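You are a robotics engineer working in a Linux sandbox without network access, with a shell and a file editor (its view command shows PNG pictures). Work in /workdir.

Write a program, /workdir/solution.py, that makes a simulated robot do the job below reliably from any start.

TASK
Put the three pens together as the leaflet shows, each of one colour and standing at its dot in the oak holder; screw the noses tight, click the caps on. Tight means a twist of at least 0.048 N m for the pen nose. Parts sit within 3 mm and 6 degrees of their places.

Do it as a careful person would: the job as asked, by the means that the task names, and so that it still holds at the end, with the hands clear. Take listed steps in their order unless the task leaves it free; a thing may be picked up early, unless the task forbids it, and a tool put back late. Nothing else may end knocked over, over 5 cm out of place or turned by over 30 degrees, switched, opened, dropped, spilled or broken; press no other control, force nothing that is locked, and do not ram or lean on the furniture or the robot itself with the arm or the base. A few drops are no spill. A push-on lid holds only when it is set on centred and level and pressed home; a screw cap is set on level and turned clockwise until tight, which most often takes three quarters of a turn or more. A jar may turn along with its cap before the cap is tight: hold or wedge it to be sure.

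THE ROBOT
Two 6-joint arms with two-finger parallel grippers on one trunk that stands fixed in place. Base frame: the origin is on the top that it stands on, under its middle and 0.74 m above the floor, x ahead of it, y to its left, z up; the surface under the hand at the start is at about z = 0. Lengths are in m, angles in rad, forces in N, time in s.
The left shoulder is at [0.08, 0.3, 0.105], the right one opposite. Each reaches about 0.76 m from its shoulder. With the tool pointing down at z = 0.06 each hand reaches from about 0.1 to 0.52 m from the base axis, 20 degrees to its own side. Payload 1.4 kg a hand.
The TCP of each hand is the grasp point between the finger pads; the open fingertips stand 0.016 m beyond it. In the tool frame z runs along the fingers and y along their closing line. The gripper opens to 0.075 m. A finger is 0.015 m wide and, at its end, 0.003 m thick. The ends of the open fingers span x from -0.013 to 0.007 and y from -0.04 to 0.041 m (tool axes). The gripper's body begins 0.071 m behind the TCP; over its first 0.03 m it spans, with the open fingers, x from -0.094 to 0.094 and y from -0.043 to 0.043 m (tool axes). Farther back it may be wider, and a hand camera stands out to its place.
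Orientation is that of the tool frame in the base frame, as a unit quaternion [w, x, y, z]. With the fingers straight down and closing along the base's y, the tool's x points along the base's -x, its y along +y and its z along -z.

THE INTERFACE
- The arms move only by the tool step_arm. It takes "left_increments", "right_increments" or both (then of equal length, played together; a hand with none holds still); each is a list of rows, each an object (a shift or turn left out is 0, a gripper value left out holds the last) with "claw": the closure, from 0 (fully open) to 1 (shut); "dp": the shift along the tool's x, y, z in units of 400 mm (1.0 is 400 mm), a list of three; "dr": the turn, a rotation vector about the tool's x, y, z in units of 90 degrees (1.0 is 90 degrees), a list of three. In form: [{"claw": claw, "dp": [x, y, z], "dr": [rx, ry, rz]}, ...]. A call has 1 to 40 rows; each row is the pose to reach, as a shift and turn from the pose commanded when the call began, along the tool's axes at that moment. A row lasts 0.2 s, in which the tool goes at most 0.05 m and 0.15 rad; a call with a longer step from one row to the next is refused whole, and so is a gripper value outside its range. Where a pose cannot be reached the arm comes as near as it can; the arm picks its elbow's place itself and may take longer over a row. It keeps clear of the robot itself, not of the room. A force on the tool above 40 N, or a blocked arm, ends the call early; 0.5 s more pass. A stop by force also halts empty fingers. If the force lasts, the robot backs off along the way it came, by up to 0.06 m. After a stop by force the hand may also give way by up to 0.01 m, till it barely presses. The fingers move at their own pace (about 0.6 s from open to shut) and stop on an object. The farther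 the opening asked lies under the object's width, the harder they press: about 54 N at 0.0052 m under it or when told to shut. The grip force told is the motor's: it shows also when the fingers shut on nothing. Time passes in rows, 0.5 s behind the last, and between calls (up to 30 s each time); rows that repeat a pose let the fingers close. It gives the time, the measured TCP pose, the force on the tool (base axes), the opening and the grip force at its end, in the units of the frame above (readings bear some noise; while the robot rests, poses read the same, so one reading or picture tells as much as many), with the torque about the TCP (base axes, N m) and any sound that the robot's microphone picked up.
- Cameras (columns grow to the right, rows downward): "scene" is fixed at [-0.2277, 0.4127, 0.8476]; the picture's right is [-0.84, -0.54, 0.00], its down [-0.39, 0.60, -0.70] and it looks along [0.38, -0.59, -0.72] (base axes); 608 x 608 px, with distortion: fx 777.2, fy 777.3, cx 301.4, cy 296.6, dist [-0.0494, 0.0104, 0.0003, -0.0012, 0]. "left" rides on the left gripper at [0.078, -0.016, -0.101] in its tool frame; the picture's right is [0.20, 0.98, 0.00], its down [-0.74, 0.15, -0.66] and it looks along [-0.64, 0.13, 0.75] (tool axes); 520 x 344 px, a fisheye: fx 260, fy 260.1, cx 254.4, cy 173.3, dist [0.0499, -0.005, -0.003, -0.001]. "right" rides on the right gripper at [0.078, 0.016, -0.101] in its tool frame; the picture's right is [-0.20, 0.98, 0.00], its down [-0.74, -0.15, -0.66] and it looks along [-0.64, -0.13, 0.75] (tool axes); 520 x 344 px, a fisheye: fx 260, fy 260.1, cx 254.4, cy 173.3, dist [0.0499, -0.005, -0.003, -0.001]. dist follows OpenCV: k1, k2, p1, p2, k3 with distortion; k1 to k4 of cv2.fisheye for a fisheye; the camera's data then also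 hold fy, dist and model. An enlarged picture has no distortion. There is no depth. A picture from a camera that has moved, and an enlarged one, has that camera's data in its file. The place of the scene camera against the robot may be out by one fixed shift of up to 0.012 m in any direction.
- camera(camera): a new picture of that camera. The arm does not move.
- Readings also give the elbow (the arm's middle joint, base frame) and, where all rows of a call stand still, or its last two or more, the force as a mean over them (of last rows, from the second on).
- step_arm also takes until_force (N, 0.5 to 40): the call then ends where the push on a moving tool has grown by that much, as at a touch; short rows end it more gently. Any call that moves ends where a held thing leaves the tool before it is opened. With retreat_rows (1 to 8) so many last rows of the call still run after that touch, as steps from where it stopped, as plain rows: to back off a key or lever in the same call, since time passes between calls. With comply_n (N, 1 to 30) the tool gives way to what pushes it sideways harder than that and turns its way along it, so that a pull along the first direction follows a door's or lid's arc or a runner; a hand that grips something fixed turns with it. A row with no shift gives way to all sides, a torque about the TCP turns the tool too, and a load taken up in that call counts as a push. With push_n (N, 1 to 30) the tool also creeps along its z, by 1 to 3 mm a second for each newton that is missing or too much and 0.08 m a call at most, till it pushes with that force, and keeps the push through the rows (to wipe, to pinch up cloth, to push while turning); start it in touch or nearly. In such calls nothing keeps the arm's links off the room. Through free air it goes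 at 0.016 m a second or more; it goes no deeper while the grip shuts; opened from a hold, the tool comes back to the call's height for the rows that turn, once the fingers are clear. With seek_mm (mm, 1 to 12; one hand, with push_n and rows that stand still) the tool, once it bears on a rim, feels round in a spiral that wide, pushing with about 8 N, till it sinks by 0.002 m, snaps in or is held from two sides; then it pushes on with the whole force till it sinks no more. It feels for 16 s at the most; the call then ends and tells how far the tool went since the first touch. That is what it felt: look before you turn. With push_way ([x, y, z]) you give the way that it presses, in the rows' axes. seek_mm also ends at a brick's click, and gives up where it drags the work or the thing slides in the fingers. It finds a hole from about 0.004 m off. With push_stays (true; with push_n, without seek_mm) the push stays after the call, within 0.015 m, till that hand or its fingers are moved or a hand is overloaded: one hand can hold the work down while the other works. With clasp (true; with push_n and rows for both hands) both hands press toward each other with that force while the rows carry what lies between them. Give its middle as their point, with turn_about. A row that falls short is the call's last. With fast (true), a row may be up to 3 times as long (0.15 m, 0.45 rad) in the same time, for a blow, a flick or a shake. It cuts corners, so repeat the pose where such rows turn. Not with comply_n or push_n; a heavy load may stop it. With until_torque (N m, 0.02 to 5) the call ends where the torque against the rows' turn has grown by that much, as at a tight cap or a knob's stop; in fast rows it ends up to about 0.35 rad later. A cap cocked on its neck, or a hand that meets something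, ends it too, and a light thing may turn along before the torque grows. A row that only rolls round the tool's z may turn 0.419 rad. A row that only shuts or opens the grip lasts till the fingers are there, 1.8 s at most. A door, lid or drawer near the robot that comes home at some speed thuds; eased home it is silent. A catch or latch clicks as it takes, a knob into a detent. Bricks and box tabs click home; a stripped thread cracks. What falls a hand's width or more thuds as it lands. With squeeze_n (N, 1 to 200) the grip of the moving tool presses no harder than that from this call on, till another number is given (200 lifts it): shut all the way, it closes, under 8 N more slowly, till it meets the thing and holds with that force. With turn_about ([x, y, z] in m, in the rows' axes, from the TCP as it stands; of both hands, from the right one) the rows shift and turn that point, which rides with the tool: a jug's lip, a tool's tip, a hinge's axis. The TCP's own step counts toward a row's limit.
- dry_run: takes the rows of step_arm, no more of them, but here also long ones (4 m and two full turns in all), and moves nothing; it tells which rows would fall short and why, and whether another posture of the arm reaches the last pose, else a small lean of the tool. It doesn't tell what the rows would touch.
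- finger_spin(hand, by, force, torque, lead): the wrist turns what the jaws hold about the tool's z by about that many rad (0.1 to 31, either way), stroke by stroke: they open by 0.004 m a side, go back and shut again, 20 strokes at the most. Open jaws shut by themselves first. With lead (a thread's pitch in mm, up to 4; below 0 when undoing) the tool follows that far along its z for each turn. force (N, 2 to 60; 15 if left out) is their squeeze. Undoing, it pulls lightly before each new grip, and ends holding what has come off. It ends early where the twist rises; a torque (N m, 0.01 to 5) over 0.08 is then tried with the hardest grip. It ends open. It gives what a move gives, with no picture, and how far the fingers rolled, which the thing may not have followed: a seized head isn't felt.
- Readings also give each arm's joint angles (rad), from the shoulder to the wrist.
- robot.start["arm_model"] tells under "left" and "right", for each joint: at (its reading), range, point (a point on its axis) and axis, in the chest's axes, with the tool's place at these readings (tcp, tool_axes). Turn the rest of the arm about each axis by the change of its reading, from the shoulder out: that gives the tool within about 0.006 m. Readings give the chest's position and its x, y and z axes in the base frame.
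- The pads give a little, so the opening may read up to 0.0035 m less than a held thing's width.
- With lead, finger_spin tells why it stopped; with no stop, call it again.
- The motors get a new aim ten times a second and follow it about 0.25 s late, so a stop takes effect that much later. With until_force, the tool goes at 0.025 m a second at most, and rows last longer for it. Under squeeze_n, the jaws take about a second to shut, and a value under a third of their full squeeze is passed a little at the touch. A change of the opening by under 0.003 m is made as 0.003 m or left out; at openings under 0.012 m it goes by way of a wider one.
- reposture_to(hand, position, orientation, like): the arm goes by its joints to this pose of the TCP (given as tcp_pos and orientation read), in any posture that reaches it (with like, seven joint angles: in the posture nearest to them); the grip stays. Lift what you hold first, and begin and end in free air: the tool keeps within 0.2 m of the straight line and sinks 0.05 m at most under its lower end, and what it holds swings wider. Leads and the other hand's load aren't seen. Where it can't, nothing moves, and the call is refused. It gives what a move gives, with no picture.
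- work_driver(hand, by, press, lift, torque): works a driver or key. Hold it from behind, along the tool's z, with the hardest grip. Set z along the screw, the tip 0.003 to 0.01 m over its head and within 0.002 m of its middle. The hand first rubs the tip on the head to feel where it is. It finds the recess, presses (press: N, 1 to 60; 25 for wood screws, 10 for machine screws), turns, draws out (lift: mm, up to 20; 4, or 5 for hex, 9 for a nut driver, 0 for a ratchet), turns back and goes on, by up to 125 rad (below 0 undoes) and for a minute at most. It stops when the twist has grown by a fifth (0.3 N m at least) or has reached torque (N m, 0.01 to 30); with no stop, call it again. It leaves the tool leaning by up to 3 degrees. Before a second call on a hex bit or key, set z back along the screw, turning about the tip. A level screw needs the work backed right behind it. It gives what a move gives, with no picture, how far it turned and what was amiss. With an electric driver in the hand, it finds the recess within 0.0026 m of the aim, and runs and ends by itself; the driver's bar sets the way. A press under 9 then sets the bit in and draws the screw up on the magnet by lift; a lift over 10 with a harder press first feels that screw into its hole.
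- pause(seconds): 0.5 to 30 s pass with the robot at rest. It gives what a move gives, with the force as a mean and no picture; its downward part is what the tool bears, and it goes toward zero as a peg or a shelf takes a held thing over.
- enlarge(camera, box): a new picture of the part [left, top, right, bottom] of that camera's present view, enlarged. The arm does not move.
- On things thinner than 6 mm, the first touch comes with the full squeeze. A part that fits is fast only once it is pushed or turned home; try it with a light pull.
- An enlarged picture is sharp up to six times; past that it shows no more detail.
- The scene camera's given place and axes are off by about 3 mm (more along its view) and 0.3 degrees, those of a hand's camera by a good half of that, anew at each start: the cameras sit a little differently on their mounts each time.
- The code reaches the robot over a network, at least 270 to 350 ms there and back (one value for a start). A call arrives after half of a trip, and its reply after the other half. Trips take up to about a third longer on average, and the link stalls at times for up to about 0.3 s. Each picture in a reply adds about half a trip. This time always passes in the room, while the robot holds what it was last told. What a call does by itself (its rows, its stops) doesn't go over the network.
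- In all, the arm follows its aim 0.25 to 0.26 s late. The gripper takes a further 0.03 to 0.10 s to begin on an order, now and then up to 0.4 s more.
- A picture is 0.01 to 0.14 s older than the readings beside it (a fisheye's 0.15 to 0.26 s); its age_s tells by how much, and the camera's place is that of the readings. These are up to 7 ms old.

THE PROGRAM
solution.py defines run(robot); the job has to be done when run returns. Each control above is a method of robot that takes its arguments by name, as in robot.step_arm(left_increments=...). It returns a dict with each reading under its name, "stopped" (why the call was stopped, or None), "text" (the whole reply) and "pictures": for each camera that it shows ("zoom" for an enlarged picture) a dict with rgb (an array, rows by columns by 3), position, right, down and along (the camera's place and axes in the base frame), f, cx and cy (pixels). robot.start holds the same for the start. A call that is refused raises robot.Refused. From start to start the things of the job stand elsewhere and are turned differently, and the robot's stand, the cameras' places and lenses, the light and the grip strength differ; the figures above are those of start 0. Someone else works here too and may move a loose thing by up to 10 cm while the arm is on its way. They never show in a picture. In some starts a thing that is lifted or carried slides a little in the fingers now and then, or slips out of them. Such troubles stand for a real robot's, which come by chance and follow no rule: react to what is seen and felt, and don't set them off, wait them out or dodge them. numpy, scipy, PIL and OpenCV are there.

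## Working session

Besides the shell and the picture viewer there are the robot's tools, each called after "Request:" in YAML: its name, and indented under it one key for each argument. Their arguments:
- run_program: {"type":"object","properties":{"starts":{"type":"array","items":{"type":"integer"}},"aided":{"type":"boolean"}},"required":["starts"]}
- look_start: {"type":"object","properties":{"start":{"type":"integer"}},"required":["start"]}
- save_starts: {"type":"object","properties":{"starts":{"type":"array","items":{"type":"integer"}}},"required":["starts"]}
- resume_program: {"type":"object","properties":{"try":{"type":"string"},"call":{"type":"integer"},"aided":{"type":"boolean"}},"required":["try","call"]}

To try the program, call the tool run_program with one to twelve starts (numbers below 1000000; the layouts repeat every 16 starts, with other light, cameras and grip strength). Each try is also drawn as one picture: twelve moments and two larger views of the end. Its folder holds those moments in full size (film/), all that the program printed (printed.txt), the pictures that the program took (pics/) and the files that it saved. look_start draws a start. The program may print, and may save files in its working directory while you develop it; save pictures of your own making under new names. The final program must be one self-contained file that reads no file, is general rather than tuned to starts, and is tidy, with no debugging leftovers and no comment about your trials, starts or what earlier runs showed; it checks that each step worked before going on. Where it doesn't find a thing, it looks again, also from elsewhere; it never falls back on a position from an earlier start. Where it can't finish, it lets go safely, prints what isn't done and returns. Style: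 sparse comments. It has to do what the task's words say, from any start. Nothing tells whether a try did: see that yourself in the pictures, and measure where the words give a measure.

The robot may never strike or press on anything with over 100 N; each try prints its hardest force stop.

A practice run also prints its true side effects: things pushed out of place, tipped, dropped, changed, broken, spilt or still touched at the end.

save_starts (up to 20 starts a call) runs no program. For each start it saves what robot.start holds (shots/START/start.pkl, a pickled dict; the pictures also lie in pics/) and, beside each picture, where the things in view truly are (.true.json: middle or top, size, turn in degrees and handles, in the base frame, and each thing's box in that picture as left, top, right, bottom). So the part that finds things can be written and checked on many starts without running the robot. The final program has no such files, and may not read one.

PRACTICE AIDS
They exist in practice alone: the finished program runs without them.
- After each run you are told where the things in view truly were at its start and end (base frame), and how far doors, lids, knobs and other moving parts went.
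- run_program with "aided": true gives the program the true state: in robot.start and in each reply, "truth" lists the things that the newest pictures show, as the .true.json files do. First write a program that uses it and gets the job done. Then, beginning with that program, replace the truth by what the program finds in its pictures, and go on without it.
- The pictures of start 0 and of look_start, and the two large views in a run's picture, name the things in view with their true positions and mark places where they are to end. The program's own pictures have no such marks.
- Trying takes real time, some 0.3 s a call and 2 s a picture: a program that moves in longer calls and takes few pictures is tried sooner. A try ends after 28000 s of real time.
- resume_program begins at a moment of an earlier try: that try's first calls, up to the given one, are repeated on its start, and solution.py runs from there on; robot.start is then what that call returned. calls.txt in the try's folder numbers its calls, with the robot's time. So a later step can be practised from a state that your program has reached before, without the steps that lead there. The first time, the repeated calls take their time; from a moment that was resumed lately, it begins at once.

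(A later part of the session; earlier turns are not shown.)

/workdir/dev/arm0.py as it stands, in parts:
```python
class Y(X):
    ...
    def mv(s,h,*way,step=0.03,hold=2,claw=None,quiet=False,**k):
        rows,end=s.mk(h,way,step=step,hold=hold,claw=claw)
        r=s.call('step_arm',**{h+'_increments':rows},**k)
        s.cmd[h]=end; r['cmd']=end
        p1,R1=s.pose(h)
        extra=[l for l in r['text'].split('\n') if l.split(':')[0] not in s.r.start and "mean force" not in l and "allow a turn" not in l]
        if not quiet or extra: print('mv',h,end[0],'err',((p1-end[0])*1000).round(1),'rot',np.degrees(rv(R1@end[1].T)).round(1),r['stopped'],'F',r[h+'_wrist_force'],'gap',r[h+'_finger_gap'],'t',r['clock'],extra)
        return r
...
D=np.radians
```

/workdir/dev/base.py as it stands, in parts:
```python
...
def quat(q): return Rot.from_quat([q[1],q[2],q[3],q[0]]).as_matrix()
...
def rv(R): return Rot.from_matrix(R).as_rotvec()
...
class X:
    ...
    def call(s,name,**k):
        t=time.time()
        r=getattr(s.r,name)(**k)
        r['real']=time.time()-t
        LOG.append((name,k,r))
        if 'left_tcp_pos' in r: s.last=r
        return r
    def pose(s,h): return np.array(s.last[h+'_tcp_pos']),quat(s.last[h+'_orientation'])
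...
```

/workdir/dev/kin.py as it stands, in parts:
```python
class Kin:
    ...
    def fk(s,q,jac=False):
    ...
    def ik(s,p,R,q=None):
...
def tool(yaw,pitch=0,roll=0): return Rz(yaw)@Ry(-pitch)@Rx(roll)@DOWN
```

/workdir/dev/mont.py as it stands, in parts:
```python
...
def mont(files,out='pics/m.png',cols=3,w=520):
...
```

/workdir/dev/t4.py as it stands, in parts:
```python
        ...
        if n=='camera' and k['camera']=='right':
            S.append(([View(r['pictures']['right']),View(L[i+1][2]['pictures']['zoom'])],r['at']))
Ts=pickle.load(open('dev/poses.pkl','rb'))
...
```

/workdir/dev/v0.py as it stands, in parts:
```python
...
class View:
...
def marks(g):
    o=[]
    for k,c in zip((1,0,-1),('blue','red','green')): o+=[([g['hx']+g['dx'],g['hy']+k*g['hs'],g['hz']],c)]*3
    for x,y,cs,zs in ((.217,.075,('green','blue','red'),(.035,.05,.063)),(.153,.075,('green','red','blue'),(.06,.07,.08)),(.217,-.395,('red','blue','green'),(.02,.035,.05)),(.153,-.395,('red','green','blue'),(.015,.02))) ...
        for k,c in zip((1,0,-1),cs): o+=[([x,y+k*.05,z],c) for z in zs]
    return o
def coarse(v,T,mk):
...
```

```bash
cd /workdir; python3 -c "import matplotlib; print(matplotlib.__version__)"; cat > dev/t5.py <<'EOF'
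for f in ('base','kin','v0'): exec(open(f'dev/{f}.py').read())
import glob
d=sorted(glob.glob('runs/*'))[-1]
out=pickle.load(open(d+'/sweep.pkl','rb'));K=Kin(pickle.load(open(d+'/start.pkl','rb')),'right')
_,g=pickle.load(open('dev/ba.pkl','rb'))
for k in ('hz','rz','fz0','cz','cz1','nz1'): g[k]-=0.008
res=[];T=None
for j,q,r,pic in out:
    v=View(pic)
    T=coarse(v,v.T,marks(g)) if T is None else E@v.T
    T,ms,_=fit([v],T,g,(5,3,2,2));E=T@inv(v.T)
    Tt=T_(quat(r['right_orientation']),r['right_tcp_pos'])
    qm=K.ik(Tt[:3,3],Tt[:3,:3],q)[0];W=E@Tt
    qt=K.ik(W[:3,3],W[:3,:3],q)[0]
    res.append((j,q,np.array(r['right_joint angles'])[K.k],qm,qt,W,Tt,r['right_wrist_force']))
pickle.dump(res,open('dev/sweep.pkl','wb'))
for j in range(6):
    R=[r for r in res if r[0]==j];c=R[0][1][j]
    print('joint',j)
    print(' cmd ',' '.join('%5.1f'%((r[1][j]-c)*1e3) for r in R))
    print(' read',' '.join('%5.1f'%((r[3][j]-c)*1e3) for r in R))
    print(' t-r ',' '.join('%5.1f'%((r[4][j]-r[3][j])*1e3) for r in R))
EOF
python3 dev/t5.py
```

```text
joint 0
 cmd    0.0   4.4   8.8  13.1  17.5  21.9  26.2  30.6  26.2  21.9  17.5  13.1   8.8   4.4   0.0  -4.4  -8.8 -13.1 -17.5 -21.9 -26.2 -30.6 -35.0 -39.4 -35.0 -30.6 -26.2 -21.9 -17.5 -13.1  -8.8  -4.4   0.0   4.4
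 read  -4.2  -3.5  -3.4   1.6   1.9  11.0  17.7  17.6  17.6  17.5  14.9  13.8  12.8  13.3  10.9   1.4  -2.2  -2.9 -11.9 -12.7 -18.0 -26.4 -31.3 -32.2 -32.9 -32.0 -27.2 -27.2 -21.1 -20.2 -12.8 -11.8  -4.2   0.9
 t-r   13.3  12.9  13.0  13.2  13.8  12.9  13.9  14.0  14.4  14.1  18.1  19.2  19.1  19.1  19.2  19.3  19.0  18.7  17.8  19.4  18.3  16.6  16.5  16.6  16.4  15.8  11.2  11.2  11.5  11.2  10.7  10.7  12.3  12.9
joint 1
 cmd    0.0   4.4   8.7  13.1  17.5  21.9  26.2  30.6  26.2  21.9  17.5  13.1   8.7   4.4   0.0  -4.4  -8.8 -13.1 -17.5 -21.9 -26.2 -30.6 -35.0 -39.4 -35.0 -30.6 -26.2 -21.9 -17.5 -13.1  -8.8  -4.4   0.0   4.4
 read  -5.5   0.7   0.7   5.4  11.3  15.6  21.4  21.4  21.4  21.1  21.4  21.2  19.6  19.4  12.4  12.2   3.4   3.7  -5.7  -5.4 -15.1 -15.1 -20.8 -22.6 -22.3 -20.0 -22.1 -21.8 -22.0 -19.3 -15.4 -15.5 -10.2  -9.3
 t-r  -29.4 -30.1 -30.2 -29.8 -30.5 -29.7 -29.3 -29.2 -30.3 -29.8 -29.2 -29.6 -28.8 -28.6 -28.6 -28.1 -29.5 -29.0 -28.1 -28.8 -28.8 -28.8 -29.6 -29.2 -29.2 -28.8 -29.0 -28.7 -29.1 -29.3 -30.4 -30.6 -30.1 -29.9
joint 2
 cmd    0.0   4.4   8.8  13.1  17.5  21.9  26.3  30.6  26.3  21.9  17.5  13.1   8.8   4.4   0.0  -4.4  -8.8 -13.1 -17.5 -21.9 -26.3 -30.6 -35.0 -39.4 -35.0 -30.6 -26.3 -21.9 -17.5 -13.1  -8.8  -4.4   0.0   4.4
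 read  -5.4  -3.8  -2.4  -2.3   3.9   5.9  13.6  15.5  14.6  15.2  15.9  15.9  14.9  13.8  13.6  13.7   9.2   8.3   2.1  -1.1  -6.4 -10.0 -15.8 -18.2 -17.7 -19.0 -20.3 -20.5 -20.6 -19.9 -19.1 -16.9 -16.8  -6.1
 t-r   26.9  26.6  26.7  27.1  26.7  27.0  28.0  27.5  27.9  27.9  27.5  28.4  28.0  27.8  27.7  27.6  27.6  28.2  28.1  27.6  28.1  27.2  27.4  27.1  28.4  28.3  28.2  28.3  27.9  28.1  27.9  26.2  26.5  26.7
joint 3
 cmd    0.0   7.5  15.0  22.5  30.0  37.5  45.0  52.5  45.0  37.5  30.0  22.5  15.0   7.5   0.0  -7.5 -15.0 -22.5 -30.0 -37.5 -45.0 -52.5 -60.0 -67.5 -60.0 -52.5 -45.0 -37.5 -30.0 -22.5 -15.0  -7.5   0.0   7.5
 read  -5.0  -3.6  -2.6   8.4  19.9  25.6  31.3  37.8  37.8  37.7  37.6  34.7  26.8  17.8   9.2   7.8   2.5  -5.2 -15.1 -22.7 -28.0 -34.2 -46.3 -52.2 -53.3 -52.5 -52.8 -53.0 -36.7 -36.9 -28.3 -20.7 -12.8 -10.6
 t-r  -29.6 -30.0 -31.5 -31.4 -31.3 -31.3 -31.5 -31.2 -30.8 -30.7 -29.9 -29.7 -30.2 -30.2 -30.2 -30.5 -30.3 -30.7 -30.1 -30.4 -31.0 -30.9 -31.2 -29.5 -29.3 -30.8 -31.1 -31.2 -31.4 -31.4 -30.9 -30.9 -31.6 -30.4
joint 4
 cmd    0.0   7.5  15.0  22.5  30.0  37.5  45.0  52.5  45.0  37.5  30.0  22.5  15.0   7.5   0.0  -7.5 -15.0 -22.5 -30.0 -37.5 -45.0 -52.5 -60.0 -67.5 -60.0 -52.5 -45.0 -37.5 -30.0 -22.5 -15.0  -7.5   0.0   7.5
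 read  -8.7  -2.5   4.7  11.6  17.9  26.9  34.3  41.6  40.4  40.8  39.0  31.5  22.5  15.2  11.2   4.1  -3.2  -6.5 -14.0 -29.4 -34.6 -42.1 -45.2 -55.2 -56.1 -55.5 -54.6 -45.5 -38.3 -36.6 -25.6 -18.5  -9.6  -2.5
 t-r    3.0   2.4   1.4   1.8   1.8   1.3   0.9   1.8   3.2   3.0   4.1   5.1   5.7   4.8   5.8   5.7   5.1   6.7   6.2   7.4   7.0   6.7   7.0   7.3   5.8   5.8   4.3   3.8   3.2   2.8   2.3   2.1   2.0   1.7
joint 5
 cmd    0.0   7.5  15.0  22.5  30.0  37.5  45.0  52.5  45.0  37.5  30.0  22.5  15.0   7.5   0.0  -7.5 -15.0 -22.5 -30.0 -37.5 -45.0 -52.5 -60.0 -67.5 -60.0 -52.5 -45.0 -37.5 -30.0 -22.5 -15.0  -7.5   0.0   7.5
 read  -9.3  -8.2  -0.8   4.3  11.5  22.6  27.1  39.6  38.0  38.0  38.7  31.2  23.0  18.9  12.4   3.3  -3.5  -9.3 -19.1 -21.2 -28.6 -36.5 -44.3 -54.7 -54.0 -55.0 -53.7 -49.6 -47.0 -40.5 -33.8 -27.0 -14.6 -14.6
 t-r   33.3  31.4  33.4  32.0  32.2  33.1  31.2  32.8  33.3  33.3  33.9  34.6  34.5  35.0  34.2  34.8  34.7  35.8  35.9  36.1  34.9  34.0  34.1  34.9  34.5  34.4  32.9  32.5  31.8  31.8  32.9  32.6  32.5  32.5Traceback (most recent call last):
  File "<string>", line 1, in <module>
    import matplotlib; print(matplotlib.__version__)
    ^^^^^^^^^^^^^^^^^
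ModuleNotFoundError: No module named 'matplotlib'
```

```bash
cd /workdir; cat > dev/e5.py <<'EOF'
def run(robot):
    x=Y(robot); h='right';K=x.K[h]
    x.mv(h,([0.2,-0.52,0.15],tool(D(-30),D(10))),([0.25,-0.3,0.14],tool(D(10),D(10))),quiet=True)
    x.mv(h,([0.2,-0.16,0.11],tool(D(45),D(20))),quiet=True)
    q0,_=K.ik(*x.cmd[h])
    rng=np.random.default_rng(0)
    def play(qs):
        p0,R0=x.cmd[h];out=[K.fk(q) for q in qs]
        rows=[{'dp':list(R0.T@(p-p0)/0.4),'dr':list(rv(R0.T@R)/(np.pi/2))} for p,R in out]
        r=x.call('step_arm',right_increments=rows);x.cmd[h]=out[-1];return r
    a=np.array([1,1,1,1,1,1])*0.04
    n=np.arange
    profs={'step':[-1,-1,-1,0,0,0],'ramp3':[-1,-1,-1,-.66,-.33,0,0],'ramp10':[-1,-1,-1]+list(np.linspace(-1,0,11))+[0],
      'd4':list(np.tile([1,1,-1,-1],5)*np.linspace(.8,0.15,20))+[0,0],
      'd2':list(np.tile([1,-1],10)*np.linspace(1,0.2,20))+[0,0],
      'd2long':list(np.tile([1,-1],18)*np.linspace(1,0.2,36))+[0,0],
      'd4long':list(np.tile([1,1,-1,-1],9)*np.linspace(.6,0.15,36))+[0,0]}
    for name,pr in profs.items():
        E=[];P=[];t0=x.last['clock']
        for i in range(8):
            q=q0+rng.normal(0,0.01,6)
            r=play([q+a*np.array([1,1,-1,1,1,1])*s for s in pr])
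            p,R=x.pose(h);qm=K.ik(p,R,q)[0];E.append(qm-q);pc,Rc=K.fk(q)
            P.append(p+R[:,2]*0.05-pc-Rc[:,2]*0.05)
        E=np.array(E)*1e3;P=np.array(P)*1e3
        print(name,E.mean(0).round(0),E.std(0).round(1),P.std(0).round(2),round((x.last['clock']-t0)/8,1))
EOF
cat dev/base.py dev/kin.py dev/arm0.py dev/e5.py > solution.py
```

```text
(no output)
```

Request:
run_program:
  starts: [9,12]

```text
start 9: the program ran to its end; ended at 291 s after 58 calls; force stops 0; side effects: none; picture: runs/007_start9/film.png
truly, at the start (base frame, m): pen barrel middle [0.217, 0.075, 0.043], turned -90.0 degrees; pen refill middle [0.153, 0.025, 0.057], turned -90.0 degrees; pen barrel middle [0.217, 0.025, 0.043], turned -90.0 degrees; pen refill middle [0.153, 0.075, 0.057], turned -90.0 degrees; pen barrel middle [0.217, 0.125, 0.043], turned -90.0 degrees; pen refill middle [0.153, 0.125, 0.057], turned -90.0 degrees; pen nose middle [0.153, -0.445, 0.03], turned -90.0 degrees; pen cap middle [0.218, -0.395, 0.042], turned -90.0 degrees; pen nose middle [0.153, -0.345, 0.03], turned -90.0 degrees; pen cap middle [0.218, -0.345, 0.042], turned -90.0 degrees; pen nose middle [0.153, -0.395, 0.03], turned -90.0 degrees; pen cap middle [0.218, -0.445, 0.042], turned -90.0 degrees; leaflet middle [0.475, -0.056, 0.133], turned -97.0 degrees; magazine file middle [0.475, -0.68, 0.155], turned -92.0 degrees
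truly, at the end (base frame, m): pen barrel middle [0.217, 0.075, 0.043], turned -90.0 degrees; pen refill middle [0.153, 0.025, 0.057], turned -90.0 degrees; pen barrel middle [0.217, 0.025, 0.043], turned -90.0 degrees; pen refill middle [0.153, 0.075, 0.057], turned -90.0 degrees; pen barrel middle [0.217, 0.125, 0.043], turned -90.0 degrees; pen refill middle [0.153, 0.125, 0.057], turned -90.0 degrees; pen nose middle [0.153, -0.345, 0.03], turned -90.0 degrees; pen cap middle [0.218, -0.345, 0.042], turned -90.0 degrees; pen cap middle [0.218, -0.445, 0.042], turned -90.0 degrees; leaflet middle [0.475, -0.056, 0.133], turned -97.0 degrees
step [ -8.  -9.  24. -17. -10. -14.] [3.4 3.3 3.3 3.  3.1 2.6] [0.42 0.3  0.65] 2.1
ramp3 [ -6.  -8.  21. -15. -10. -12.] [2.6 1.4 1.  1.4 2.1 3.5] [0.35 0.45 0.5 ] 2.3
ramp10 [ -9.  -9.  22. -15. -12. -13.] [4.  3.1 1.3 1.9 3.8 3. ] [0.37 0.62 0.58] 3.9
d4 [-2.  2.  2.  1. -1. -2.] [3.1 2.6 2.3 1.6 1.7 1.3] [0.72 0.52 0.98] 5.3
d2 [1. 0. 1. 1. 3. 0.] [1.1 1.  2.6 3.7 1.2 1.1] [0.7  0.54 0.66] 5.3
d2long [ 0.  0.  1.  1.  1. -0.] [1.7 1.5 2.2 2.5 1.6 0.9] [0.82 0.73 0.76] 8.5
d4long [-0.  0.  2.  2.  1.  1.] [1.8 1.4 1.5 1.7 1.8 1.9] [0.53 0.41 0.53] 8.5

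start 12: the program ran to its end; ended at 291 s after 58 calls; force stops 0; side effects: none; picture: runs/007_start12/film.png
truly, at the start (base frame, m): pen barrel middle [0.217, 0.075, 0.043], turned -90.0 degrees; pen refill middle [0.153, 0.025, 0.057], turned -90.0 degrees; pen barrel middle [0.217, 0.025, 0.043], turned -90.0 degrees; pen refill middle [0.153, 0.075, 0.057], turned -90.0 degrees; pen barrel middle [0.217, 0.125, 0.043], turned -90.0 degrees; pen refill middle [0.153, 0.125, 0.057], turned -90.0 degrees; pen nose middle [0.153, -0.445, 0.03], turned -90.0 degrees; pen cap middle [0.218, -0.395, 0.042], turned -90.0 degrees; pen nose middle [0.153, -0.345, 0.03], turned -90.0 degrees; pen cap middle [0.218, -0.345, 0.042], turned -90.0 degrees; pen nose middle [0.153, -0.395, 0.03], turned -90.0 degrees; pen cap middle [0.218, -0.445, 0.042], turned -90.0 degrees; magazine file middle [0.475, -0.68, 0.155], turned -92.0 degrees; leaflet middle [0.453, -0.112, 0.133], turned -104.0 degrees
truly, at the end (base frame, m): pen barrel middle [0.217, 0.075, 0.043], turned -90.0 degrees; pen refill middle [0.153, 0.025, 0.057], turned -90.0 degrees; pen barrel middle [0.217, 0.025, 0.043], turned -90.0 degrees; pen refill middle [0.153, 0.075, 0.057], turned -90.0 degrees; pen barrel middle [0.217, 0.125, 0.043], turned -90.0 degrees; pen refill middle [0.153, 0.125, 0.057], turned -90.0 degrees; pen nose middle [0.153, -0.445, 0.03], turned -90.0 degrees; pen cap middle [0.218, -0.395, 0.042], turned -90.0 degrees; pen cap middle [0.218, -0.345, 0.042], turned -90.0 degrees; pen nose middle [0.153, -0.395, 0.03], turned -90.0 degrees; pen cap middle [0.218, -0.445, 0.042], turned -90.0 degrees; leaflet middle [0.453, -0.112, 0.133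], turned -104.0 degrees
step [ -5.  -9.  24. -15. -13. -13.] [1.9 1.7 2.6 2.2 1.4 2.7] [0.45 0.31 0.57] 2.1
ramp3 [ -8.  -9.  23. -13. -15. -15.] [2.9 2.1 2.9 1.4 1.8 4.3] [0.86 0.84 0.83] 2.2
ramp10 [ -9. -11.  25. -14. -16. -15.] [2.  2.5 3.1 2.  1.8 2.2] [0.37 0.52 0.57] 3.9
d4 [ 3. -2.  5.  0.  2.  0.] [1.4 2.1 1.8 1.  1.8 1.4] [0.62 0.29 0.44] 5.2
d2 [ 3. -1.  4.  2.  3.  2.] [2.6 0.6 3.5 2.6 1.9 3.4] [0.32 0.92 0.98] 5.3
d2long [ 3. -1.  3.  1.  4.  3.] [1.7 1.7 4.5 1.2 2.7 1.5] [0.72 1.12 1.14] 8.4
d4long [2. 0. 3. 1. 2. 1.] [1.2 1.5 1.  0.8 0.7 1.3] [0.25 0.27 0.37] 8.4
```

```bash
cd /workdir; cat > dev/t6.py <<'EOF'
for f in ('base','kin','v0'): exec(open(f'dev/{f}.py').read())
import sys;sys.path.insert(0,'dev');from mont import mont
_,g=pickle.load(open('dev/ba.pkl','rb'))
for k in ('hz','rz','fz0','cz','cz1','nz1'): g[k]-=0.008
L=pickle.load(open('runs/004_start15/log.pkl','rb'))
P=[(n,k,r) for n,k,r in L if n in('camera','enlarge')][-8:]
V=[View(list(r['pictures'].values())[0]) for n,k,r in P]
print([(n,k['camera']) for n,k,r in P])
TL=coarse(V[0],V[0].T,marks(g));TL,_,_=fit(V[:1],TL,g);TL,_,_=fit(V[:2],TL,g,(3,2,2))
ims=[]
for vl,i,plane in ((V[2],3,0),(V[5],6,1)):
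    vr=V[i];T=coarse(vr,vr.T,marks(g));T,_,_=fit([vr],T,g);at=P[i][2]['at']
    W=T@inv(vr.T)@T_(quat(at['right_orientation']),at['right_tcp_pos'])
    k=4;im=cv2.resize(np.clip(255*(vl.rgb/255)**0.5,0,255).astype(np.uint8),None,fx=k,fy=k,interpolation=cv2.INTER_CUBIC)
    def px(a,z): return tuple(((vl.px(ap(inv(TL)@W,np.array([a,0,z] if plane==0 else [-0.044,a,z])))+.5)*k).astype(int).tolist())
    for a in np.arange(-0.14,0.121,0.02):
        cv2.line(im,px(a,0.02),px(a,-0.26),(255,255,0) if abs(a)>1e-6 else (255,0,0),1);cv2.putText(im,'%d'%round(a*1000),px(a,0.03),0,0.45,(255,0,0),1)
    for z in np.arange(0.02,-0.261,-0.02):
        cv2.line(im,px(-.14,z),px(.12,z),(255,255,0) if abs(z)>1e-6 else (255,0,0),1);cv2.putText(im,'%d'%round(z*1000),px(-.15,z),0,0.5,(255,0,0),1)
    ims.append(im[600:2000,300:1500])
mont(ims,cols=2,w=900)
EOF
python3 dev/t6.py
```

```text
[('camera', 'left'), ('enlarge', 'left'), ('enlarge', 'left'), ('camera', 'right'), ('enlarge', 'right'), ('enlarge', 'left'), ('camera', 'right'), ('enlarge', 'right')]
```

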